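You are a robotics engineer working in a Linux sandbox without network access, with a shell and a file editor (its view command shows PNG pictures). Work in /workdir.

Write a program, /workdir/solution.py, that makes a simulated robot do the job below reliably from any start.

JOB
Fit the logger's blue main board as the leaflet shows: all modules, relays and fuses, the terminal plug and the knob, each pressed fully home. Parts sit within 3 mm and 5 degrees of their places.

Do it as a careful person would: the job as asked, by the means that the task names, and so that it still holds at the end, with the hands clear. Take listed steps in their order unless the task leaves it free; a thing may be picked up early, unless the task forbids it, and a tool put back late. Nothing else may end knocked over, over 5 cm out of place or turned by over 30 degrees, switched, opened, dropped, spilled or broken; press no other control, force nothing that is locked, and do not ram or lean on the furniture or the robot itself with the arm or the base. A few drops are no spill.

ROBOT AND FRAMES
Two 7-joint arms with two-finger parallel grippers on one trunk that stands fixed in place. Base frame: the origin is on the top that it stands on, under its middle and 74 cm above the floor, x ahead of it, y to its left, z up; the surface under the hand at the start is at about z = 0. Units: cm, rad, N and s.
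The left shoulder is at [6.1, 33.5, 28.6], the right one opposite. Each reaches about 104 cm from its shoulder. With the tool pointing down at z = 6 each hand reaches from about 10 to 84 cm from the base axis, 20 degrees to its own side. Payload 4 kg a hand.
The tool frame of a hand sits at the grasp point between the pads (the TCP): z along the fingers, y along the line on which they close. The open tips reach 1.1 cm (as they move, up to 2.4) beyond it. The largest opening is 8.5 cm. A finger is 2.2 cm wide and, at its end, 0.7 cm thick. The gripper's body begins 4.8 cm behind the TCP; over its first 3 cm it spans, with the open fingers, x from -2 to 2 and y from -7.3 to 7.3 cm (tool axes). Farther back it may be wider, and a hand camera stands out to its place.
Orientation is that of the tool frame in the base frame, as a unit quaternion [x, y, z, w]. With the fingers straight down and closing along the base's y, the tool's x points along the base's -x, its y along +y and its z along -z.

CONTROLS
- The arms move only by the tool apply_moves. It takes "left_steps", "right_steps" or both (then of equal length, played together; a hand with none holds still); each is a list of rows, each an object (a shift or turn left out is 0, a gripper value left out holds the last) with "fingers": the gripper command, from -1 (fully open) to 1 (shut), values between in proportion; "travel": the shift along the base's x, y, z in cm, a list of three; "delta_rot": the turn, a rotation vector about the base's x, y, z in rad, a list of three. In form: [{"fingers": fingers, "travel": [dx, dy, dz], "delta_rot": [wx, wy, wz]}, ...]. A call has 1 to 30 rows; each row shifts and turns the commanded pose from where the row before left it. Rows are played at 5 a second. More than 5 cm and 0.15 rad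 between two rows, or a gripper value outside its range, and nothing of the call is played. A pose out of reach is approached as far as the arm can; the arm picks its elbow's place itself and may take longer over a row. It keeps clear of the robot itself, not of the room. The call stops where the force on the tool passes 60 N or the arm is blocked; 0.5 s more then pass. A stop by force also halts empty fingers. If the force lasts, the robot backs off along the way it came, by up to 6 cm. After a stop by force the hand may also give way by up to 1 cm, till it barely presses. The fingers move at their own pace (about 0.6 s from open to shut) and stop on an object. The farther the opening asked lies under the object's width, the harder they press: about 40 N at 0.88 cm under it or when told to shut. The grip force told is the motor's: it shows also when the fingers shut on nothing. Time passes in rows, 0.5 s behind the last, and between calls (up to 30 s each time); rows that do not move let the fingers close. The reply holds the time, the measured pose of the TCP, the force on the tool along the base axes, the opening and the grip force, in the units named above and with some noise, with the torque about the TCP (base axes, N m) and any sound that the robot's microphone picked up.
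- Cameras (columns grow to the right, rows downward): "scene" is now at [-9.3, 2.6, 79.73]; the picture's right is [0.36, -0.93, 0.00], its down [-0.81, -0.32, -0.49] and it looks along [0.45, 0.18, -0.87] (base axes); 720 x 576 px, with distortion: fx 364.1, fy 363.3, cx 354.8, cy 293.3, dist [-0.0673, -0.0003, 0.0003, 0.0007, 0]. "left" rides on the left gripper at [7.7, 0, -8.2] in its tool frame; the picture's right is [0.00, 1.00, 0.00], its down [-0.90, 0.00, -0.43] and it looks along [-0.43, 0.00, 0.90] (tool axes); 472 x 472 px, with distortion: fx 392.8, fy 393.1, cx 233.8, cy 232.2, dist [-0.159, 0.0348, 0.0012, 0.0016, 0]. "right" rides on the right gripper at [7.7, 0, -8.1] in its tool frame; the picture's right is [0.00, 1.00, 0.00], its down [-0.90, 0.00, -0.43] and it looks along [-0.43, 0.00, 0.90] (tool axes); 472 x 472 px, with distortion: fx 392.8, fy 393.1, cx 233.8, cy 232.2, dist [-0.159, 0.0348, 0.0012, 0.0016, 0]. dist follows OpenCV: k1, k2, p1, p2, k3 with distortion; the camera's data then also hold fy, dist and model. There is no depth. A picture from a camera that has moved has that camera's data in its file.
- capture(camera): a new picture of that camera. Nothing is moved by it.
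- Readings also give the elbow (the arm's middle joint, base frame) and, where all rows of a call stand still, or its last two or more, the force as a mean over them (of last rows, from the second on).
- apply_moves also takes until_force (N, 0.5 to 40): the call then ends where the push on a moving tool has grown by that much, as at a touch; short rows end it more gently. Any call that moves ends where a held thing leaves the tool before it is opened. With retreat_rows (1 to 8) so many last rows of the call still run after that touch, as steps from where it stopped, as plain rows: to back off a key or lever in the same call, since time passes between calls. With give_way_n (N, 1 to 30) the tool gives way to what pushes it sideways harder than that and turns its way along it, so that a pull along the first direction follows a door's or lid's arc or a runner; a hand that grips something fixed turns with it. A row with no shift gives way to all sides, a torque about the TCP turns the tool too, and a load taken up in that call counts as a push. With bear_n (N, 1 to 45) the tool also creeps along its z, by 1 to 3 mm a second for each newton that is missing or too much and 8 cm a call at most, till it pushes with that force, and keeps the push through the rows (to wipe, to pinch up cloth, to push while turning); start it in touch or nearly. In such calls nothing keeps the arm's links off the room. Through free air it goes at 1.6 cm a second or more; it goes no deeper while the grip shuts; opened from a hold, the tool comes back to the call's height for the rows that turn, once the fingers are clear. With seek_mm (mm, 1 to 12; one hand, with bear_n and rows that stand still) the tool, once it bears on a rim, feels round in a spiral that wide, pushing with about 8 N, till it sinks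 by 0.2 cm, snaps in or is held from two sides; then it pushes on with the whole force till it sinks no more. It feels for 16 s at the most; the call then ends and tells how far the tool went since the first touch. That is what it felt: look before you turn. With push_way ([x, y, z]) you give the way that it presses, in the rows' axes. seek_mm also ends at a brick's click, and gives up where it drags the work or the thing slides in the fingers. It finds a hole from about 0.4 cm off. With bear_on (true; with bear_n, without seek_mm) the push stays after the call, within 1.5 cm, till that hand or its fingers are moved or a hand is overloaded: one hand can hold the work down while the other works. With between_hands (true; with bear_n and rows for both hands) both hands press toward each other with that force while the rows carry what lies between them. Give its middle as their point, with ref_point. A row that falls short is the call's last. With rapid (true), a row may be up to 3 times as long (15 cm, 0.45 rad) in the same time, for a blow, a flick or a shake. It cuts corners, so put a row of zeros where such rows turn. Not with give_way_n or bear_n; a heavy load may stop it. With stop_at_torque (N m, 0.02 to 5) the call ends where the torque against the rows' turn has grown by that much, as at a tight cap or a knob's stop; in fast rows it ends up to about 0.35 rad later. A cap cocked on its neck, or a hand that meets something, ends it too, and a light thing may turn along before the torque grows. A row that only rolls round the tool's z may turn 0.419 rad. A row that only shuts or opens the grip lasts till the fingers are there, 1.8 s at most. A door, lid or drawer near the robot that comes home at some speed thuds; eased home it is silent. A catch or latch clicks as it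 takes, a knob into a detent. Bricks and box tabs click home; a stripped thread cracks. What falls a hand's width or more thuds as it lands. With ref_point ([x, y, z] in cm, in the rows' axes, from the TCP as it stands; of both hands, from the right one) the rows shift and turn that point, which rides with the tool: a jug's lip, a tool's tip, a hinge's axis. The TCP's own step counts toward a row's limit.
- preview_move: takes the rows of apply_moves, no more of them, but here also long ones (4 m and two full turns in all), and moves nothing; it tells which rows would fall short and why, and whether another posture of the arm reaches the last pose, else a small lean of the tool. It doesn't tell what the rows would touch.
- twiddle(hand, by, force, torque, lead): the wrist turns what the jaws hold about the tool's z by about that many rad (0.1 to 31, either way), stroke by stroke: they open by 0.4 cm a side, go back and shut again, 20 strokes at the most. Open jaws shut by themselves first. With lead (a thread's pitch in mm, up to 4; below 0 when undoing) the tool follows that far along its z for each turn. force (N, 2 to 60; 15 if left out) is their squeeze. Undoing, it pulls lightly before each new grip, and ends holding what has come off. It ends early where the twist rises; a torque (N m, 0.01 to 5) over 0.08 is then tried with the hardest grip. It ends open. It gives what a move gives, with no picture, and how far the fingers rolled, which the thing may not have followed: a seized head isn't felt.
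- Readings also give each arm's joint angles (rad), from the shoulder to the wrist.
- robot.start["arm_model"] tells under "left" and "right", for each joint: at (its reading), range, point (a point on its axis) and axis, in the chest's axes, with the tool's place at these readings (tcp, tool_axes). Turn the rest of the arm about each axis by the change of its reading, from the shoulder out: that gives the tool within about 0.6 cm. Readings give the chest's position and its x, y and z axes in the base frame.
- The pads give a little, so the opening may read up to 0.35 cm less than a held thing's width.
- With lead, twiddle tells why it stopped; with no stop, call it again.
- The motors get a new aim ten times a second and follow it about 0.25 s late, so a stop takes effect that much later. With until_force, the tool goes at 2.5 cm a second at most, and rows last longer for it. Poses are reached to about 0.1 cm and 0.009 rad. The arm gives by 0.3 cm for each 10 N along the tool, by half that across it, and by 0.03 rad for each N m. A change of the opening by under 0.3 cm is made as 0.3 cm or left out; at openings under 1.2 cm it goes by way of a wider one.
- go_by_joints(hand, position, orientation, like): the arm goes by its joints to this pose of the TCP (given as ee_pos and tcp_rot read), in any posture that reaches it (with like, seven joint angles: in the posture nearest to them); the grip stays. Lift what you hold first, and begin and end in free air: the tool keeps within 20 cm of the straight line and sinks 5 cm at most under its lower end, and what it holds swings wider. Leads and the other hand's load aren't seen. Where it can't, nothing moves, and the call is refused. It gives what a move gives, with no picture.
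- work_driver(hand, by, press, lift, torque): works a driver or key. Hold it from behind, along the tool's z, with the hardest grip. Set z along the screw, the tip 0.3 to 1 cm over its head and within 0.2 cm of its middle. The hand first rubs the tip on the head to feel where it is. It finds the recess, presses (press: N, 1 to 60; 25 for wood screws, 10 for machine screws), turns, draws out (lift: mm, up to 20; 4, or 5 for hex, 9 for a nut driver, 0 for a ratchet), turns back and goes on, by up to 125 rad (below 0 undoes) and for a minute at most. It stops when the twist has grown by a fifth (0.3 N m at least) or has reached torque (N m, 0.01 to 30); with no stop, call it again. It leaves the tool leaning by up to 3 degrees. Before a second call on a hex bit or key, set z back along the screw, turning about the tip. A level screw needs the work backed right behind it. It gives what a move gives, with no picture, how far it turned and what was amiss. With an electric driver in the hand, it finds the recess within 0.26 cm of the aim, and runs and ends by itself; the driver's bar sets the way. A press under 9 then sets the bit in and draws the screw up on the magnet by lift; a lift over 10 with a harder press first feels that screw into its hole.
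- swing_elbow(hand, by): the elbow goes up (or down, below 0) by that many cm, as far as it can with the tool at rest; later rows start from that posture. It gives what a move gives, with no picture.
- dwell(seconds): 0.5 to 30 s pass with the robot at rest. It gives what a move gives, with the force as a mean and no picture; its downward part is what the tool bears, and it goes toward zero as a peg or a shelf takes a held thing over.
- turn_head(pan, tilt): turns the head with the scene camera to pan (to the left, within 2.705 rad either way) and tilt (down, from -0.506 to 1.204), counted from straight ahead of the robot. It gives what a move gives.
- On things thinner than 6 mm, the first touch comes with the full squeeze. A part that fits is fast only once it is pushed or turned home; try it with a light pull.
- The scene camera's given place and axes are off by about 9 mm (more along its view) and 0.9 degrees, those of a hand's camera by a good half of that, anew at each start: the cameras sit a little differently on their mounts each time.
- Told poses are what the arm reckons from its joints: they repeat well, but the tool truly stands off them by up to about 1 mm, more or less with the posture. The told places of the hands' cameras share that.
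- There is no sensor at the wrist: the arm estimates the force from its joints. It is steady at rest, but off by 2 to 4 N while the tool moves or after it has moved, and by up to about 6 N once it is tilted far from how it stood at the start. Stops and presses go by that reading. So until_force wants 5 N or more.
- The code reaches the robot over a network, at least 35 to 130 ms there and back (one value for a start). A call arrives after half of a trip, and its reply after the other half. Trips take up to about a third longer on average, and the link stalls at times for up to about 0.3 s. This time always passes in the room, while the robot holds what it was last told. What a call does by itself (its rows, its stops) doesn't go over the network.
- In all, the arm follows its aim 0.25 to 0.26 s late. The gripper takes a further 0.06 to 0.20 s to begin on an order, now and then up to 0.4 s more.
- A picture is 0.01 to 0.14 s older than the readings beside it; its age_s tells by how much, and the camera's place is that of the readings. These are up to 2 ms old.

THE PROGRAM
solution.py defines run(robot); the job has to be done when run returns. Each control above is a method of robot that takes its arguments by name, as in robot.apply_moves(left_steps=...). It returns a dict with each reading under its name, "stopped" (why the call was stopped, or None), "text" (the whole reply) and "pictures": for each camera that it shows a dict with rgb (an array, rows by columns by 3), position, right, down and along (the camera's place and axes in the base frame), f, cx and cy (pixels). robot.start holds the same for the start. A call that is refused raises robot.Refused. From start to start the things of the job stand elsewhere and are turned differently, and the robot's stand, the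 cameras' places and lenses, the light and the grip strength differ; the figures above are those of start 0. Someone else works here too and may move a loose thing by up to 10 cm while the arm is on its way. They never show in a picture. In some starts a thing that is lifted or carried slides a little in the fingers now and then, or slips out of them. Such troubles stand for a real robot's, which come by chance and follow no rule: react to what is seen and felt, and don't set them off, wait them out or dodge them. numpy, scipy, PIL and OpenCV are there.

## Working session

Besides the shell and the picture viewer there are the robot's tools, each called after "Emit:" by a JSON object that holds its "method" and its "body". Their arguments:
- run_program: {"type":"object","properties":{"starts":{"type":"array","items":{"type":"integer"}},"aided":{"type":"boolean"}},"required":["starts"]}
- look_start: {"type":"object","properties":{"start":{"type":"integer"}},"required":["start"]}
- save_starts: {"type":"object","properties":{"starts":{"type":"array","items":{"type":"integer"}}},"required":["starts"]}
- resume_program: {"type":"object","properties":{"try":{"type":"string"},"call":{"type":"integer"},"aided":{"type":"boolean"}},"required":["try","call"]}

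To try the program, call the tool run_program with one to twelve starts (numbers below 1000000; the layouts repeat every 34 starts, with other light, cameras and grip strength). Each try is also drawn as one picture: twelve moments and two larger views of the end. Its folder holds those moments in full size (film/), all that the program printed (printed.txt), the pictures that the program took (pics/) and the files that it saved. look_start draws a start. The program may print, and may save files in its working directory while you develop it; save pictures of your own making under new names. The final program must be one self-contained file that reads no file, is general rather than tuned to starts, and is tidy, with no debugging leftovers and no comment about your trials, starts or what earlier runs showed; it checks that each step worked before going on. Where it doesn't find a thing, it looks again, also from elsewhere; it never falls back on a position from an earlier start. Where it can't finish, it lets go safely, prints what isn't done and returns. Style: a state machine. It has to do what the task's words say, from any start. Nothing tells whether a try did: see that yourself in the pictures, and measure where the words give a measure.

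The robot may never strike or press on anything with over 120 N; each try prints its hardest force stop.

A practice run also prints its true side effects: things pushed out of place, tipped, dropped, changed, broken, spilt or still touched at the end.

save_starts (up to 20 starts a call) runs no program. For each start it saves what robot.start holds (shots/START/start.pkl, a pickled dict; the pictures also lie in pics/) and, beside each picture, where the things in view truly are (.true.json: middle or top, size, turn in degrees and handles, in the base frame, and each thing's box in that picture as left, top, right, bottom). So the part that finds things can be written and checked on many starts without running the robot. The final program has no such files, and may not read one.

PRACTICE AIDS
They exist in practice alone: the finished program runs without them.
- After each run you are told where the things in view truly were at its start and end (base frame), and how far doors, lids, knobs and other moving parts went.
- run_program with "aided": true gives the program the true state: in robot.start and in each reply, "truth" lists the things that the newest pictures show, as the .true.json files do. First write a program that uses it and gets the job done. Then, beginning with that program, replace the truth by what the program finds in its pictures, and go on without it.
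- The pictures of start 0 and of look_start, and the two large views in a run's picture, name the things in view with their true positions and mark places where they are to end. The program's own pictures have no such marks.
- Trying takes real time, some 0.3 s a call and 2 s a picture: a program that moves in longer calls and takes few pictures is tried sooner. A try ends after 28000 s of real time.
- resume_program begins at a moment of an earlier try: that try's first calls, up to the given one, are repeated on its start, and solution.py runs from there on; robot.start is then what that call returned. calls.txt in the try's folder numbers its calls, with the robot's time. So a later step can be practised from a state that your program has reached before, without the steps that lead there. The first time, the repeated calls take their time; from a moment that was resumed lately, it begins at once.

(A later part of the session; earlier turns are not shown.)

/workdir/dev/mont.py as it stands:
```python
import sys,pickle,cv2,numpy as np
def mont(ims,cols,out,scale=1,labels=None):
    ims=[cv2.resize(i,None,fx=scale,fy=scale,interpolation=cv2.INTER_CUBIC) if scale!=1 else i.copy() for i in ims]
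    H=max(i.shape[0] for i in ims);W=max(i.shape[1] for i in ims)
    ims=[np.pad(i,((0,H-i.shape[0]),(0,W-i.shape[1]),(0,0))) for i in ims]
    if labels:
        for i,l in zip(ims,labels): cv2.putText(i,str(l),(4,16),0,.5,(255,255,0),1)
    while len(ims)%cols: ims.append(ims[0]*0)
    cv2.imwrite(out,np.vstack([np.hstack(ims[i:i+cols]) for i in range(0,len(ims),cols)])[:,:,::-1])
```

```bash
cd /workdir && cat src/35_search.py
```

```text
# ---------------------------------------------------------------------------- finding things by colour and shape

CODE_LOW, CODE_STEP, CODE_SHAPE = np.array([-1.7, -1.9, 2.0]), np.array([0.045, 0.045, 0.125]), (84, 80, 32)
TELLING = 3.0
BOX_RIM = np.array([p for p in itertools.product((-1, -0.5, 0, 0.5, 1), repeat=3) if np.sum(np.abs(p) == 1) >= 2])


def colour_codes(rgb):
    """Cells of a table over two hues and the brightness."""
    red, green, blue = np.moveaxis(np.maximum(rgb, 0) + 8, -1, 0)
    place = np.log(np.stack([red / green, blue / green, (red + green + blue) / 3], -1))
    cells = np.rint((place - CODE_LOW) / CODE_STEP).astype(int)
    return np.ravel_multi_index(tuple(np.moveaxis(cells, -1, 0)), CODE_SHAPE, mode="clip")


@lru_cache(None)
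def misfit_table(paint):
    """How badly each colour suits a paint that may lie in shade, catch light from the mat or shine."""
    if PAINTS[paint] == "mat":
        looks = [(0.5, 1.5, [0], [0], 0.0), (0.25, 2.0, [0, 6], [0, 0.5], 0.7), (0.04, 0.25, [0], [0, 0.5, 1], 2.0)]
    else:
        brightest = 2.3 if PAINTS[paint] == "steel" else 1.35
        looks = [(0.3, brightest, [0, 5, 10], [0, 0.5], 0.0), (0.1, 2.3, [0, 10, 20, 35], [0, 0.5, 1], 1.5)]
    if PAINTS[paint] in GLOSSY_PAINTS:
        looks.append((0.7, 1.35, [40, 50, 60, 75, 90, 110, 140], [0], 2.0))
    mirrored = PALETTE[LACQUER if paint == MIRROR else paint]
    colours = np.unique(np.linspace(PALETTE[paint], mirrored, 20), axis=0)
    table = np.full(CODE_SHAPE, 6.0, np.float32)
    for darkest, brightest, hazes, tints, rarity in looks:
        free = np.ones(CODE_SHAPE, bool)
        shades = np.geomspace(darkest, brightest, 60)[:, None, None] * colours
        for haze, tint in itertools.product(hazes, tints):
            free.flat[colour_codes(shades * (1 - tint * np.array([0.16, 0, 0.18])) + haze)] = False
        table = np.minimum(table, 0.5 * distance_transform_edt(free, 0.5) ** 2 + rarity)
    return table.astype(np.float32).ravel()


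def lacquer_misfit(rgb):
    """The same for many pixels of the board, which may shine but is nowhere much bluer than its lit parts are."""
    lit, shine, green = (rgb @ np.linalg.inv([PALETTE[LACQUER], (1, 1, 1), (0, 1, 0)])).T
    too_blue, too_pale = lit / max(np.percentile(lit, 90), 0.7) - 1.12, shine - 25 - 500 * lit
    return ((green / (5 + 0.04 * np.abs(shine))) ** 2 + (too_blue.clip(0) / 0.2) ** 2 + (too_pale.clip(0) / 20) ** 2
            + 10 * (0.2 - lit).clip(0, 0.15))


def paint_boxes(image, picture, boxes, values):
    """Draws boxes in their order."""
    rims = boxes.middle[:, None] + (BOX_RIM * boxes.half[:, None]) @ boxes.axes.transpose(0, 2, 1)
    for pixels, value in zip(picture.project(rims), np.broadcast_to(values, len(boxes))):
        pixels = pixels[pixels[:, 0] > -999]
        if len(pixels) > 2:
            cv2.fillConvexPoly(image, cv2.convexHull(np.rint(pixels * 8).astype(np.int32)), int(value), shift=3)


def paint_balls(image, picture, balls, value):
    for ball in balls:
        way = ball[:3] - picture.eye
        if np.linalg.norm(way) > 1.05 * ball[3] and unit(way) @ picture.pose[:3, 2] > 0.2:
            ring = np.array([level(angle) for angle in np.arange(12) * np.pi / 6]) @ lifting(unit(way))
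            pixels = picture.project(ball[:3] + ring * ball[3] * 1.1)
            cv2.fillConvexPoly(image, cv2.convexHull(np.rint(pixels[pixels[:, 0] > -999]).astype(np.int32)), value)


def lookup(picture, image, points):
    """An image's values where points show in the picture, and 0 for points outside it."""
    pixels = np.rint(picture.project(points)).astype(int)
    column, row = np.moveaxis(np.clip(pixels, 0, picture.size - 1), -1, 0)
    return image[row, column] * picture.inside(pixels)


def widened(mask, pixels):
    return cv2.dilate(mask.astype(np.uint8), np.ones((2 * int(pixels) + 1,) * 2, np.uint8)) > 0


class Evidence:
    """Pixel by pixel, how much better a paint explains a picture than the mat and the known things do."""

    def __init__(self, picture, seen, known=()):
        self.picture, self.seen, self.codes, self.maps = picture, seen, colour_codes(picture.smooth), {}
        labels = np.zeros(seen.shape, np.uint8)
        if known:
            boxes = Boxes.join(thing.kind.model.boxes.moved(thing.place) for thing in known)
            paints = np.concatenate([thing.kind.model.paints for thing in known])
            order = np.argsort(boxes.corners()[:, :, 2].max(1), kind="stable")
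            paint_boxes(labels, picture, boxes[order], paints[order])
        self.backdrop = np.full(seen.shape, 6.0, np.float32)
        for paint in np.unique(labels):
            there = widened(labels == paint, 2 + 0.15 * picture.scale(picture.on_plane(picture.centre)[0]))
            colours, codes = picture.smooth[there], self.codes[there]
            misfit = lacquer_misfit(colours) if paint == LACQUER else misfit_table(paint)[codes]
            self.backdrop[there] = np.minimum(self.backdrop[there], misfit)
        self.strange = np.clip(self.backdrop - 2.5, 0, TELLING) * seen

    def of(self, paint):
        if paint not in self.maps:
            self.maps[paint] = np.clip(self.backdrop - misfit_table(paint)[self.codes], -TELLING, TELLING) * self.seen
        return self.maps[paint]

    def heat(self, kind, point):
        """How densely the colours of a kind gather, for a thing as far away as a point; and the blur in pixels."""
        blur = max(0.3 * kind.model.radius * self.picture.scale(point), 1.0)
        return cv2.GaussianBlur(np.max([self.of(paint) for paint in kind.telling], axis=0).clip(0), (0, 0), blur), blur

    def seeds(self, kind, height, count, least=0.5):
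        """Where the colours of a kind gather: points at a height."""
        picture = self.picture
        heat, blur = self.heat(kind, picture.on_plane(picture.centre, height)[0])
        for _ in range(count):
            _, top, _, pixel = cv2.minMaxLoc(heat)
            if top < least:
                return
            cv2.circle(heat, pixel, int(3.5 * blur) + 2, 0, -1)
            yield picture.on_plane(np.array(pixel, float), height)[0]

    def judge(self, kind, place):
        """The evidence that a thing at this place explains (cm2), and how well it fills its outline and no more."""
        model, picture = kind.model, self.picture
        middle = carry(place, model.middle)
        scale = picture.scale(middle)
        reach = 1.3 * (model.radius + 0.7) * scale
        step = max(1, int(reach / 45))
        steps = np.arange(-reach, reach, step)
        pixels = np.rint(picture.project(middle) + np.stack(np.meshgrid(steps, steps), -1)).astype(int)
        paints, _, spots = model.hits(place, picture.eye, picture.rays(pixels))
        paints = paints.reshape(pixels.shape[:2])
        at = tuple(np.moveaxis(np.clip(pixels, 0, picture.size - 1)[..., ::-1], -1, 0))
        inside, seen = paints >= 0, picture.inside(pixels) & self.seen[at]
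        seen[inside] &= picture.shows(spots[inside.ravel()], 0)
        if not (inside & seen).any():
            return Verdict(0.0, -1.0, 0.0)
        gain = sum(self.of(paint)[at][seen & (paints == paint)].sum() for paint in model.palette)
        ring = widened(inside, 0.6 * scale / step + 2) & ~widened(inside, 0.15 * scale / step + 1)
        spill = np.where(seen, self.strange[at], 0.5)[ring].mean()
        return Verdict(gain * (step / scale) ** 2, (gain / (inside & seen).sum() - 2 * spill) / TELLING,
                       seen[inside].mean())


@dataclass
class Verdict:
    gain: float
    quality: float
    in_view: float


class Patch:
    """The evidence round a point on a coarse grid, against which a model is tried in many rotations."""

    def __init__(self, evidence, model, point, cells, slack):
        self.picture, self.model, self.point = evidence.picture, model, point
        self.step = max(1.0, model.radius * self.picture.scale(point) / cells)
        self.centre, self.paints = self.picture.project(point), model.palette
        self.rays = self.picture.rays(self.grid(int(1.25 * cells)))
        self.shifts = self.grid(slack).reshape(-1, 2)
        area, side = self.grid(int(1.25 * cells) + slack).astype(np.float32), 2 * int(1.25 * cells) + 1
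        maps = np.stack([cv2.remap(cv2.blur(evidence.of(paint), (int(self.step / 2) * 2 + 1,) * 2), area, None,
                                   cv2.INTER_LINEAR) for paint in self.paints], -1)
        self.windows = sliding_window_view(maps, (side, side), (0, 1)).reshape(len(self.shifts), -1)

    def grid(self, count):
        steps = np.arange(-count, count + 1) * self.step
        return self.centre + np.stack(np.meshgrid(steps, steps), -1)

    def match(self, rotations):
        """For each rotation the best score and the ray on which the model's middle then lies."""
        places = [self.model.placed(rotation, self.point) for rotation in rotations]
        stencils = [(self.model.hits(place, self.picture.eye, self.rays)[0] == self.paints[:, None]).ravel()
                    for place in places]
        scores = np.array(stencils, np.float32) @ self.windows.T * (self.step / self.picture.scale(self.point)) ** 2
        return scores.max(1), unit(self.picture.rays(self.shifts[scores.argmax(1)]))


def crossing(eyes, rays):
    """The point nearest to several lines of sight."""
    across = np.eye(3) - rays[:, :, None] * rays[:, None]
    return np.linalg.solve(across.sum(0), np.einsum("nij,nj->i", across, eyes))


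def gathering(views, kind, point):
    """The point near a given one at which the colours of a kind gather in all views."""
    offsets = np.stack(np.meshgrid(*[np.arange(-6, 6.1, 0.25)] * 2, np.arange(0.2, 5.5, 0.25)), -1).reshape(-1, 3)
    points = point * (1, 1, 0) + offsets
    votes = np.mean([lookup(view.picture, view.heat(kind, point)[0], points) ** 0.5 for view in views], axis=0)
    return points[(votes - 0.008 * ((points - point) ** 2).sum(1)).argmax()]


def guesses(views, kind, ups, point, count):
    """Likely poses near a point: lying on the table if there is one view, anywhere if there are more."""
    model, eyes = kind.model, np.array([view.picture.eye for view in views])

    def best(patches, rotations):
        scores, rays = zip(*(patch.match(rotations) for patch in patches))
        scores, rays = np.sum(scores, 0), np.array(rays)
        for index in np.argsort(-scores):
            if len(views) > 1:
                yield model.placed(rotations[index], crossing(eyes, rays[:, index]))
            else:
                height, ray = carry(model.laid(rotations[index], 0, 0), model.middle)[2], rays[0, index]
                yield model.laid(rotations[index], *(eyes[0] + ray * (height - eyes[0, 2]) / ray[2])[:2])

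    rotations = [turn(EZ * yaw) @ lifting(up) for up in ups for yaw in np.arange(20) * np.pi / 10]
    chosen = []
    for place in best([Patch(view, model, point, 11, 9) for view in views], rotations):
        if all(np.sum((place @ twin * other)[:3, :3]) < 2.7 for other in chosen for twin in kind.twins):
            chosen.append(place)
        if len(chosen) == count:
            break
    axes = np.eye(3) if len(views) > 1 else [EZ]
    for place in chosen:
        for angle in (0.13, 0.08, 0.04) if len(views) > 1 else (0.11, 0.04):
            patches = [Patch(view, model, carry(place, model.middle), 18, 4) for view in views]
            place = next(best(patches, [turn(np.dot(signs, axes) * angle) @ place[:3, :3]
                                        for signs in itertools.product((0, -1, 1), repeat=len(axes))]))
        yield place


ON_TABLE = looseness(np.eye(4), (0.5, 0.5, 0.01), (0.001, 0.001, 0.2))
ANYWHERE = looseness(np.eye(4), (0.4, 0.4, 0.4), (0.2, 0.2, 0.2))
ALL_SIDES = np.array([level(2.4 * k) * np.sqrt(1 - z * z) + z * EZ for k, z in enumerate(np.linspace(-0.98, 0.98, 50))])


@dataclass
class Sighting:
    kind: Kind
    fit: Fit
    gain: float
    quality: float

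    @property
    def place(self):
        return self.fit.place

    @property
    def merit(self):
        return self.gain * (0.5 + self.fit.support) + 0.05 * self.fit.surplus(0.4)

    @property
    def score(self):
        """How well colours and edges agree with the model, up to 1."""
        return min((self.quality + self.fit.support) / 2, self.quality + 0.25)


def examine(views, kind, place, prior, reach=0.25, backdrop="mat"):
    """Fits a kind of thing near a place and judges the outcome."""
    pictures = [view.picture for view in views]
    widest = max(3.0, reach * pictures[0].scale(place[:3, 3]))
    fit = fit_pose(pictures, kind.model, place, prior, (widest, 0.6 * widest + 0.8, 2.5, 2), backdrop)
    verdicts = [view.judge(kind, fit.place) for view in views]
    if kind.model.solid.moved(fit.place).bottom() < -0.7 and kind is not BOARD_KIND:
        return Sighting(kind, fit, 0.0, -1.0)
    whole = max(verdict.in_view for verdict in verdicts) > 0.6
    quality = np.average([verdict.quality for verdict in verdicts], weights=[v.in_view + 1e-6 for v in verdicts])
    return Sighting(kind, fit, sum(verdict.gain for verdict in verdicts), quality if whole else -1.0)


def search(views, kind, point, prior, reach=0.25):
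    """The best sighting of a kind near a point, resting on the table (one view) or in any pose (more views)."""
    ups, count = (kind.sides, 4) if len(views) == 1 else ([*kind.sides, *ALL_SIDES], 6)
    found = [examine(views, kind, place, prior, reach) for place in guesses(views, kind, ups, point, count)]
    return max(found, key=lambda seen: seen.merit)


def fit_gripped(picture, model, tool, place):
    """Fits a part that the pads have just closed on; returns its pose and the model as this picture shows it."""
    prior = looseness(tool, (0.03, 0.1, 0.03), (0.02, 0.003, 0.02))
    prior[2, 2] += 0.02 ** -2
    fit = fit_pose([picture], model, place, prior, (7, 5, 3, 2), None)
    return fit, model.as_seen(measure_edges(picture, model, fit.place, 3, None))


def fit_held(picture, model, tool, place):
    """Follows a part between the pads: where it was, unless the picture agrees clearly better with a slide."""
    def fit(start, spread, swing, reaches):
        prior = looseness(tool, (spread, 0.1, spread), (0.01, swing, 0.01))
        return fit_pose([picture], model, start, prior, reaches, None)

    near = fit(place, 0.015, 0.003, (5, 3, 2))
    if near.support > 0.85 or len(model.points) < 40:
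        return near
    middle = carry(place, model.middle)
    across = np.cross(unit(middle - picture.eye), tool[:3, 1])
    starts = [nudge(np.r_[across * shift, tool[:3, 1] * swing], middle) @ place
              for shift in np.linspace(-0.8, 0.8, 9) for swing in (-0.15, 0, 0.15)]
    rough = sorted((fit(start, 0.2, 0.05, (5, 3)) for start in starts), key=lambda found: -found.count)
    far = max((fit(found.place, 0.2, 0.05, (3, 2, 2)) for found in rough[:4]), key=lambda found: found.count)
    return far if far.support > max(near.support + 0.15, 0.55) and far.count > near.count else near


def fit_watched(pictures, model, own_model, tool, place, before):
    """Fits a part between the pads in the hand's own picture, which leaves its distance open, and one from the side.

    It counts as turned from how it lay before only so far as the pictures agree clearly better with that.
    """
    def fit(start, swing):
        prior = looseness(tool, (0.2, 0.1, 0.2), (0.01, swing, 0.01))
        return fit_pose(pictures, model, start, prior, (5, 3, 2, 2), None, own_model)

    def merit(found):
        return found.surplus(0.6) - 8 * np.linalg.norm(difference(found.place, place, middle) * (1, 1, 1, 4, 4, 4))

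    middle = carry(place, model.middle)
    along = unit(middle - pictures[0].eye)
    starts = [nudge(np.r_[along * shift, tool[:3, 1] * swing], middle) @ place
              for shift in (0, -0.3, 0.3, -0.6, 0.6) for swing in (0, -0.17, 0.17)]
    steady, turned = fit(before, 0.003), max((fit(start, 0.07) for start in starts), key=merit)
    share = np.clip((turned.support - steady.support) / 0.15, 0, 1)
    return replace(turned if share else steady,
                   place=nudge(share * difference(turned.place, steady.place, middle), middle) @ steady.place)


def differing(model, places, eye, cells=48):
    """Points round a model, the area that each stands for, and the paints seen there for each of its places."""
    middle = carry(places[0], model.middle)
    steps = np.linspace(-model.radius, model.radius, cells)
    points = middle + np.stack(np.meshgrid(steps, steps, [0]), -1).reshape(-1, 3) @ lifting(unit(eye - middle))
    return points, (steps[1] - steps[0]) ** 2, [model.hits(place, eye, points - eye)[0] for place in places]


def telling_apart(kind, place, eye):
    """How different a thing and its double look from a point."""
    _, area, (own, other) = differing(kind.model, (place, place @ kind.double), eye)
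    return area * np.linalg.norm(PALETTE[own.clip(0)] - PALETTE[other.clip(0)], axis=1).clip(0, 120).sum() / 120


def preference(view, kind, place):
    """How much better a view's colours suit a place than its double, where the two differ (cm2)."""
    picture = view.picture
    points, area, paints = differing(kind.model, (place, place @ kind.double), picture.eye, 120)
    telling = (paints[0] != paints[1]) & lookup(picture, view.seen, points) & picture.shows(points)
    codes, backdrop = (lookup(picture, image, points[telling]) for image in (view.codes, view.backdrop))
    misfits = [np.array([misfit_table(paint)[code] if paint >= 0 else behind
                         for paint, code, behind in zip(shown[telling], codes, backdrop)]) for shown in paints]
    return area * np.clip(misfits[1] - misfits[0], -TELLING, TELLING).sum()


def solder_preference(view, kind, place):
    """The same for the upright display, from the lengths of its two rows of solder dots."""
    picture, (spacing, long, short), total = view.picture, KEYS["display"], 0.0
    along = np.arange(-3.3, 3.3, 0.04)
    zones = [np.abs(along) < short / 2 - 0.1, np.abs(np.abs(along) - (long + short) / 4) < (long - short) / 4 - 0.12,
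             np.abs(along) > long / 2 + 0.25]
    for side in (1, -1):
        points = carry(place, [[(x, side * spacing + y, CARD_TOP + 0.03) for x in along] for y in (0, -0.07, 0.07)])
        free = kind.model.boxes.moved(place).entry(picture.eye, points[0] - picture.eye).min(1) > 1
        if (free & picture.shows(points[0])).mean() > 0.95:
            red = picture.sample(picture.project(points))[..., 0].max(0)
            dotted, doubtful, bare = (red[zone].mean() for zone in zones)
            total += side * np.clip(doubtful - (dotted + bare) / 2, -abs(dotted - bare), abs(dotted - bare)) / 6
    return total


def lead_over_double(views, kind, place, double):
    """How much better the views suit a fitted place than its double, which is fitted too; 1 is a clear lead."""
    judge = solder_preference if kind is KINDS["display"] and place[2, 2] > 0.8 else preference
    return sum(judge(view, kind, place) - judge(view, kind, double) for view in views) / 2
```

```bash
cd /workdir && OMP_NUM_THREADS=1 python3 dev/pics.py 43_63 "range(493,520)" && cat dev/pics.py
```

```text
"""pics.py RUN "range(a,b)" [scale cols]: montage of the pictures of these call numbers"""
import sys,glob,cv2,pickle,os;sys.path.insert(0,'/workdir/dev')
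from mont import mont
import numpy as np
n=sys.argv[1];d=glob.glob('/workdir/runs/%03d_*'%int(n) if '_' not in str(n) else '/workdir/runs/%03d_start%s'%(int(n.split('_')[0]),n.split('_')[1]))[0];sel=eval(sys.argv[2]);f=open(d+'/log.pkl','rb');n=pickle.load(open(d+'/ck.pkl','rb'))[0];ims=[];lab=[]
while n<=max(sel):
    try: name,kw,o=pickle.load(f)
    except EOFError: break
    if name=='capture' and n in sel: ims.append(np.clip(o['pictures'][kw['camera']]['rgb']*1.15,0,255).astype(np.uint8));lab.append('%d %s'%(n,kw['camera']))
    n+=1
mont(ims,min(len(ims),int(sys.argv[4]) if len(sys.argv)>4 else 4),'/workdir/viz/a.png',float(sys.argv[3]) if len(sys.argv)>3 else .7,lab)
```

View /workdir/viz/a.png

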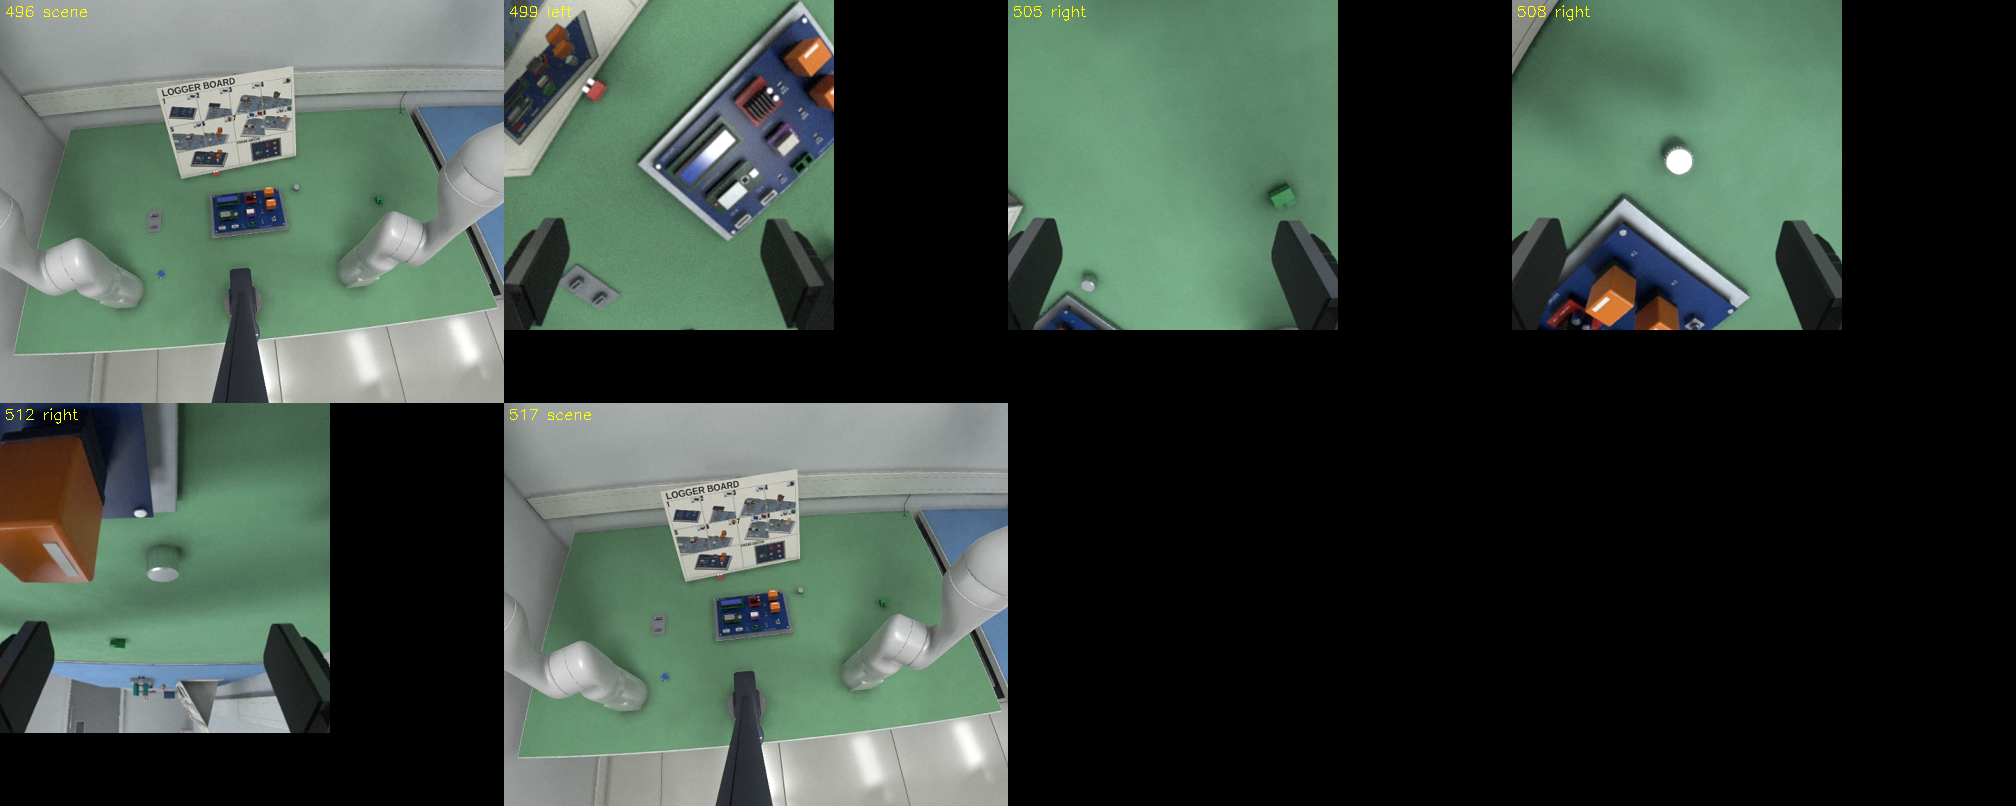

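```bash
cd /workdir && cat src/45_room.py && cat src/55_plan.py
```

```text
# ---------------------------------------------------------------------------- the room, from the head camera

CELLS = np.stack(np.meshgrid(np.arange(-60.0, 131), np.arange(-115.0, 116), [0.0], indexing="ij"), -1)[:, :, 0]
LEAFLET_FACE = pose(turn(EX * 1.083), (0, -9.55, 0.2))
LEAFLET = Boxes.join([Boxes.of([(-21, 21, 0, 29.8, -6, 0)]).moved(LEAFLET_FACE),
                      Boxes.of([(-21, 21, -9.65, 9.65, 0, 0.3), (-21, 21, 0, 9.65, 0, 17)])])


def mat_mask(picture):
    return misfit_table(PAINTS.index("mat"))[colour_codes(picture.smooth)] < 1.8


class Table:
    """The rectangle of the mat."""

    def __init__(self, pictures):
        self.pictures = pictures
        mat = np.any([lookup(picture, mat_mask(picture), CELLS) for picture in pictures], axis=0)
        mat = cv2.morphologyEx(mat.astype(np.uint8), cv2.MORPH_OPEN, np.ones((3, 3), np.uint8))
        _, labels, stats, _ = cv2.connectedComponentsWithStats(mat)
        mat = (mat > 0) & (stats[labels, cv2.CC_STAT_AREA] > 120)
        (x, y), size, angle = cv2.minAreaRect(CELLS[mat][:, :2].astype(np.float32))
        self.place, self.half = flat_pose(x, y, np.radians(angle)), np.array(size) / 2 + 0.5

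    def inset(self, points):
        """How far inside the table's edges points lie."""
        return (self.half - np.abs(carry(inverse(self.place), points)[..., :2])).min(-1)

    def mask(self, picture, border):
        """The pixels that show the table top."""
        steps = np.stack(np.meshgrid(*(np.arange(2, size, 4.0) for size in picture.size)), -1)
        inset = self.inset(picture.on_plane(steps)).reshape(steps.shape[:2])
        return cv2.resize(inset.clip(-20, 20), tuple(picture.size.tolist())) > border

    def walls(self, leaflet):
        """Each edge counts as a wall, but for the front; a coloured top beyond an edge puts its wall farther off."""
        spans = []
        for quarter in range(4):
            frame = self.place @ flat_pose(0, 0, quarter * np.pi / 2)
            edge, length = np.roll(self.half, quarter)
            if leaflet is not None and frame[:3, 0] @ leaflet[:3, 1] < -0.7:
                continue
            beyond = carry(frame, [(edge + x, y * length, 0) for x in (10, 14, 18) for y in np.linspace(-0.9, 0.9, 20)])
            tinted = np.any([lookup(picture, np.ptp(picture.smooth, axis=2) > 0.35 * picture.smooth.max(2), beyond)
                             for picture in self.pictures], axis=0)
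            edge += 20 * (tinted.mean() > 0.3)
            spans.append(Boxes.of([(edge - 0.5, edge + 50, -200, 200, 0, 200)]).moved(frame))
        return Boxes.join(spans)


def find_leaflet(picture, seen, table, board, before, lead):
    """The pose in which the leaflet best covers what is not mat, if it leads the pose before by enough; else that."""
    cover = np.where(mat_mask(picture), -1.0, 1.0).astype(np.float32) * seen
    across, up = np.linspace(-19.5, 19.5, 9), np.linspace(1.5, 28.5, 7)
    face = carry(LEAFLET_FACE, [(x, y, 0) for x in across for y in up])

    def scores(places, gap):
        blurred = cv2.GaussianBlur(cover, (0, 0), 2.5 * gap)
        inner, outer = (carry(LEAFLET_FACE, [(x, side, 0) for x in across]
                              + [(x * (21 - side), y, 0) for x in (-1, 1) for y in up]) for side in (gap, -gap))
        points, signs = np.vstack([face, inner, outer]), np.repeat((1, 1.5, -1.5), (len(face), len(inner), len(outer)))
        placed = points @ turn(places[:, 2:] * EZ).transpose(0, 2, 1) + places[:, None] * (1, 1, 0)
        return lookup(picture, blurred, placed) @ signs

    if before is None:
        spots = CELLS[::4, ::4][table.inset(CELLS[::4, ::4]) > 6]
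        spots = spots[lookup(picture, cover, spots + 13 * EZ) >= 0]
        facing = heading((spots - board[:3, 3]).T) - np.pi / 2
        places = np.vstack([np.c_[spots[:, :2], facing + yaw] for yaw in np.linspace(-1.2, 1.2, 13)])
    else:
        old = np.array([(*before[:2, 3], heading(before[:3, 0]))])
        places = old + list(itertools.product(np.arange(-12, 13, 3), np.arange(-12, 13, 3), (-0.2, 0, 0.2)))
    steps = np.array(list(itertools.product((0, -1, 1), repeat=3))) * (1, 1, 0.05)
    for size, keep in ((2.5, 12), (2.0, 8), (1.5, 6), (1.0, 4), (1.0, 2), (0.5, 1), (0.5, 1), (0.3, 1)):
        best = places[np.argsort(-scores(places, max(size, 0.6)))[:keep]]
        places = (best[:, None] + size * steps).reshape(-1, 3)
    needed = 30 if before is None else max(30, scores(old, 1.0)[0] + lead)
    return flat_pose(*best[0]) if scores(best, 1.0)[0] > needed else before
# ---------------------------------------------------------------------------- planning grips and transfers

GAPE = 1.0          # how much wider than a part the fingers open
STANDOFF = 5.5      # the hand comes and goes straight from this far above a part
STEEPEST = 1.15     # the farthest that the tool leans from straight down
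HANDLING = 2.0      # the cost of setting a part down on the way
EASY = 3.0          # a move that costs less isn't worth improving
SLACK = 0.2         # by so much a measured place may eat into the room that was planned round the hand
CAMERA_LINE = unit(np.array([-7.7, 0, 9.5]))
FINGERS_DOWN = turn(EY * np.pi)
RELEASES = [turn(EX * roll) @ turn(EY * lean) @ FINGERS_DOWN
            for roll in (0, -0.3, 0.3, -0.6, 0.6) for lean in np.linspace(-1.35, 1.35, 19)]


@dataclass
class Move:
    """One arm takes a part to a station; grip is the tool's pose in the part's frame."""
    hand: str
    grip: np.ndarray
    width: float
    postures: tuple
    end: Station
    cost: float
    key: tuple = None
    rough: bool = False


def approaches(clasps, count):
    """So many ways to come at each clasp: for each way its clasp, and the tool pose with the tips at its middle."""
    held, tools = [], []
    for clasp_, angle, side in itertools.product(clasps, np.arange(count) * 2 * np.pi / count, (1, -1)):
        along = level(angle)
        rotation = np.array([np.cross(side * EZ, along), side * EZ, along]).T
        held.append(clasp_)
        tools.append(clasp_.frame @ pose(rotation, -along * tip_reach(clasp_.width)))
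    return held, np.array(tools)


class Planner:
    """Chooses arm, grip and stations for one part; spaces hold everything but that part."""

    def __init__(self, kind, spaces, postures, table, banned=(), rough=()):
        self.kind, self.spaces, self.now, self.table, self.banned = kind, spaces, postures, table, banned
        self.boxes = next(iter(spaces.values())).boxes
        self.clasps, self.tools = approaches([*kind.clasps, *rough], 36 if rough else 72)
        self.awkward, self.reach = lru_cache(None)(self._awkward), lru_cache(None)(self._reach)

    def _awkward(self, station):
        """The cost of each approach at a station (inf where the hand can't be there)."""
        tools = station.place @ self.tools
        lean, roll = np.arccos(np.clip(-tools[:, 2, 2], -1, 1)), np.abs(tools[:, 2, 1])
        cost = 0.9 * lean ** 2 + 0.4 * lean + 3 * roll + 0.5 * np.array([clasp_.dislike for clasp_ in self.clasps])
        if station.where == "board":
            cost += 0.8 * lean + 0.5 * np.abs(np.arccos(np.clip(-tools[:, 2, :3] @ CAMERA_LINE, -1, 1)) - 0.7)
        cost[(lean > STEEPEST) | (roll > 0.65)] = np.inf
        open_ = np.nonzero(np.isfinite(cost))[0]
        if len(open_):
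            gaps = self.boxes.near(station.place[:3, 3], 25).clearance(tools[open_], body_boxes(3.0), 1.5)
            cost[open_] += np.where(gaps > -0.4, 0.25 * (1.5 - gaps), np.inf)
        return cost

    def _reach(self, station, index, hand):
        """Postures above a station from which an arm can make an approach, with their strain."""
        tool, space = station.place @ self.tools[index], self.spaces[hand]
        if space.hand_gap(tool, body_boxes(3.0))[0] < -0.4:
            return np.empty((0, 7)), np.empty(0)
        return space.postures([raised(tool, STANDOFF), tool], hand_boxes(3.0, 0.3))

    def pads(self, index, stations):
        """Slides the pads over a clasp as far as the surroundings allow: the best grip and its cost."""
        clasp_, tool, margin = self.clasps[index], self.tools[index], self.kind.margin
        middle = clasp_.frame[:3, 3]
        around = Boxes.join([self.kind.model.solid.grown(-0.04)]
                            + [self.boxes.moved(inverse(station.place)).near(middle, 7) for station in stations])
        fingers = finger_boxes(clasp_.width + 2 * margin, clasp_.width + GAPE).grown(margin)
        steps = np.linspace(-0.96, 0.96, 25)
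        face = carry(clasp_.frame, np.array(list(itertools.product(steps, steps, [0]))) * clasp_.half)
        across, along = ((face - middle) @ tool[:3, :3])[:, [0, 2]].T
        shifts = np.linspace(-1.2, 1.2, 17)

        def grips(depths):
            out = np.tile(tool, (len(shifts), 1, 1))
            out[:, :3, 3] += np.outer(shifts, tool[:3, 0]) + np.outer(depths, tool[:3, 2])
            return out

        clear, blocked = np.full(len(shifts), along.min()), np.full(len(shifts), min(along.max(), 2.6 + along.min()))
        for _ in range(7):
            depths = (clear + blocked) / 2
            free = around.clearance(grips(depths), fingers, 0.01) > 0
            clear, blocked = np.where(free, depths, clear), np.where(free, blocked, depths)
        covered = (np.abs(across - shifts[:, None]) < 1.1) & (along < clear[:, None])
        area = covered.mean(1) * 4 * clasp_.half[0] * clasp_.half[1]
        centres = covered @ face / np.maximum(covered.sum(1), 1)[:, None]
        off_axis = np.abs((centres * (1, 1, 0)) @ np.cross(EZ, tool[:3, 1]))
        patches = covered.reshape(-1, len(steps), len(steps))
        overlap = np.min([patches.any(2 - axis).mean(1) * 2 * clasp_.half[axis] for axis in (0, 1)], 0)
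        cost = 0.6 / np.sqrt(area + 1e-6) + 0.6 * off_axis + 0.1 * np.abs(shifts) + 25 * np.maximum(0.28 - overlap, 0)
        best = cost.argmin()
        return (grips(clear)[best], cost[best]) if area[best] > 0.06 else (None, np.inf)

    def passage(self, hand, station, grip, width, slack=0.0):
        """The standoff from which the open hand has a straight way to a grip: above it, else aslant; or None."""
        tool, shape = station.place @ grip, hand_boxes(width, 0.3 - slack, 0.02 - slack, width + GAPE)
        own, jaws = self.kind.model.solid.moved(station.place), hand_boxes(width + GAPE, -0.05 - slack)
        sideways = unit(np.cross(tool[:3, 1], EZ))
        slants = [np.cross(sideways, tool[:3, 1]) + sideways * slope for slope in (0, 0.4, -0.4, 0.9, -0.9, 1.6, -1.6)]
        heights = (0, 0.3, 0.7, 1.2, 2, 3.5, STANDOFF)
        for way in [EZ] if station.where == "board" else [EZ, *slants]:
            tools = np.array([pose(place=way / way[2] * height) @ tool for height in heights])
            if own.clearance(tools[1:], jaws).min() > 0 and self.spaces[hand].hand_gap(tools, shape).min() > 0:
                return tools[-1]
        return None

    def transfer(self, start, end, limit=np.inf):
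        """The cheapest move between two stations that costs less than the limit, or None."""
        best, costs = None, self.awkward(start) + self.awkward(end) + end.cost
        for index in np.argsort(costs)[:90]:
            if costs[index] + 1.2 >= limit or (best and costs[index] > costs.min() + 1.5 + 0.2 * best.cost):
                break
            grip, width = None, self.clasps[index].width
            for hand in self.spaces:
                if (hand, index) in self.banned or not all(len(self.reach(s, index, hand)[0]) for s in (start, end)):
                    continue
                (first, first_strain), (last, last_strain) = (self.reach(s, index, hand) for s in (start, end))
                first_cost = first_strain + 0.4 * effort(first, self.now[hand])
                pairs = first_cost[:, None] + effort(first[:, None], last) + last_strain
                if costs[index] + pairs.min() + 0.2 >= limit:
                    continue
                if grip is None:
                    grip, grip_cost = self.pads(index, (start, end))
                if grip is None:
                    break
                cost = costs[index] + pairs.min() + grip_cost
                if cost < limit and all(self.passage(hand, s, grip, width) is not None for s in (start, end)):
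                    a, b = np.unravel_index(pairs.argmin(), pairs.shape)
                    best, limit = Move(hand, grip, width, (first[a], last[b]), end, cost, (hand, index)), cost
        return best

    def cheapest(self, start, ends, limit=np.inf):
        best = None
        for end in ends:
            if not best or best.cost > EASY:
                best = self.transfer(start, end, best.cost if best else limit) or best
        return best

    def free_spots(self, start, goal, count):
        """Roomy points of the table, not far off the way between two points, with their costs."""
        spots = CELLS[::2, ::2][self.table.inset(CELLS[::2, ::2]) > 12]
        room = self.boxes[1:].distance(spots + 0.3 * EZ).min(1) - self.kind.model.radius
        tall = next(iter(self.spaces.values())).large.distance(spots + 5 * EZ).min(1)
        bases = np.array([np.linalg.norm((spots - space.chain.shoulder)[:, :2], axis=1)
                          for space in self.spaces.values()])
        cost = (0.012 * (np.linalg.norm(spots - start, axis=1) + np.linalg.norm(spots - goal, axis=1))
                + 0.15 * np.maximum(7 - room, 0) + 0.04 * np.maximum(18 - tall, 0)
                + 0.015 * np.maximum(np.abs(bases - 48) - 12, 0).sum(0) + 0.05 * np.maximum(22 - bases.min(0), 0)
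                + 0.05 * np.maximum(22 - np.linalg.norm(spots, axis=1), 0))
        cost[(room < 3) | (bases.min(0) < 13) | (np.linalg.norm(spots, axis=1) < 14)] = np.inf
        cost -= cost.min()
        for _ in range(count):
            best = cost.argmin()
            if np.isfinite(cost[best]):
                yield spots[best], cost[best]
                cost = np.where(np.linalg.norm(spots - spots[best], axis=1) < 11, np.inf, cost)

    def detour(self, start, goals, limit):
        """The first of two moves by way of the table, where the part is set upright, or else as it lies now."""
        best, sides = None, [up for up in self.kind.sides if up[2] > 0.99]
        sides += [up for up in [self.kind.nearest_side(start.place[2, :3])] if abs(up[2]) < 0.4]
        spots = list(self.free_spots(start.place[:3, 3], goals[0].place[:3, 3], 6 if limit == np.inf else 2))
        for up, (spot, cost) in itertools.product(sides, spots):
            places = [self.kind.model.laid(turn(EZ * yaw) @ lifting(up), *spot[:2]) for yaw in EIGHTHS]
            stations = [Station(place, "table", cost + 1 - up[2]) for place in places]
            firsts = [self.transfer(start, station, limit - HANDLING - 2) for station in stations]
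            for first in sorted(filter(None, firsts), key=lambda move: move.cost)[:4]:
                second = self.cheapest(first.end, goals, limit - HANDLING - first.cost)
                if second:
                    best, limit = first, first.cost + HANDLING + second.cost
            if best:
                break
        return best

    def plan(self, start, goals):
        """The next move toward one of the goals: straight there, or by way of the table; else None."""
        best = self.cheapest(start, goals)
        if best and best.cost < 2 * HANDLING + 3:
            return best
        return self.detour(start, goals, best.cost if best else np.inf) or best

    def releases(self, grip, width):
        """Ways to let a held part go on the table, the best first: cost, the part's rotation, its height to fall."""
        model, shape = self.kind.model, hand_boxes(width, 0.4, 0.03, width + GAPE)
        rotations = np.array([*map(lifting, self.kind.all_sides), *(tool @ grip[:3, :3].T for tool in RELEASES)])
        places = np.array([pose(rotation) for rotation in rotations])
        tools, ups = places @ grip, rotations[:, 2]
        falls = np.maximum(model.solid.bottoms(places) - shape.bottoms(tools), 0)
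        landings = self.kind.landing(unit(ups[:, None] + 0.1 * CORNERS[[0, 3, 5, 6]]).reshape(-1, 3)).reshape(-1, 4, 3)
        tilts, topples = np.arccos(landings[..., 2].clip(-1, 1)), np.linalg.norm(landings - ups[:, None], axis=2)
        costs = (4 * tilts + 2 * topples).mean(1) + falls + 0.5 * falls ** 2
        costs += 1 + tools[:, 2, 2] + np.abs(tools[:, 2, 1])
        costs[tools[:, 2, 2] > -0.2] = np.inf
        return [(costs[k], rotations[k], falls[k]) for k in np.argsort(costs)[:12]]

    def set_aside(self, hand, place, grip, width, firsts=None):
        """A move that takes a gripped part to the open table and leaves it as near to upright as it can; or None."""
        firsts = np.array([self.now[hand]]) if firsts is None else firsts
        spots = list(self.free_spots(place[:3, 3], place[:3, 3], 5))
        for (_, rotation, fall), (spot, _) in itertools.product(self.releases(grip, width), spots):
            moves = []
            for yaw in EIGHTHS:
                station = Station(self.kind.model.laid(turn(EZ * yaw) @ rotation, *spot[:2], fall))
                tool = station.place @ grip
                lasts, strain = self.spaces[hand].postures([raised(tool, STANDOFF), tool], hand_boxes(3.0, 0.3))
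                if len(lasts) and self.passage(hand, station, grip, width, SLACK / 2) is not None:
                    pairs = 1.7 * effort(firsts[:, None], lasts) + strain
                    a, b = np.unravel_index(pairs.argmin(), pairs.shape)
                    moves.append(Move(hand, grip, width, (firsts[a], lasts[b]), station, pairs.min()))
            if moves:
                return min(moves, key=lambda move: move.cost + RANDOM.random())
        return None

    def tumble(self, start):
        """A move that takes the part by any grip and sets it aside; chance keeps it from being the same each time.

        For a part that isn't on the table yet, a sure grip counts for more than how it will land.
        """
        costs, options = self.awkward(start), []
        for index in np.nonzero(np.isfinite(costs))[0]:
            grip, cost = self.pads(index, (start,))
            if grip is not None:
                release = self.releases(grip, self.clasps[index].width)[0][0] * (1 if start.where == "table" else 0.25)
                options.append((0.5 * costs[index] + cost + release + RANDOM.random(), index, grip))
        for (_, index, grip), hand in itertools.product(sorted(options), RANDOM.permutation(HANDS).tolist()):
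            clasp_, (firsts, strain) = self.clasps[index], self.reach(start, index, hand)
            if len(firsts) and self.passage(hand, start, grip, clasp_.width) is not None:
                move = self.set_aside(hand, start.place, grip, clasp_.width, firsts[strain < strain.min() + 0.7])
                if move:
                    return replace(move, rough=clasp_.rough)
        return None
```

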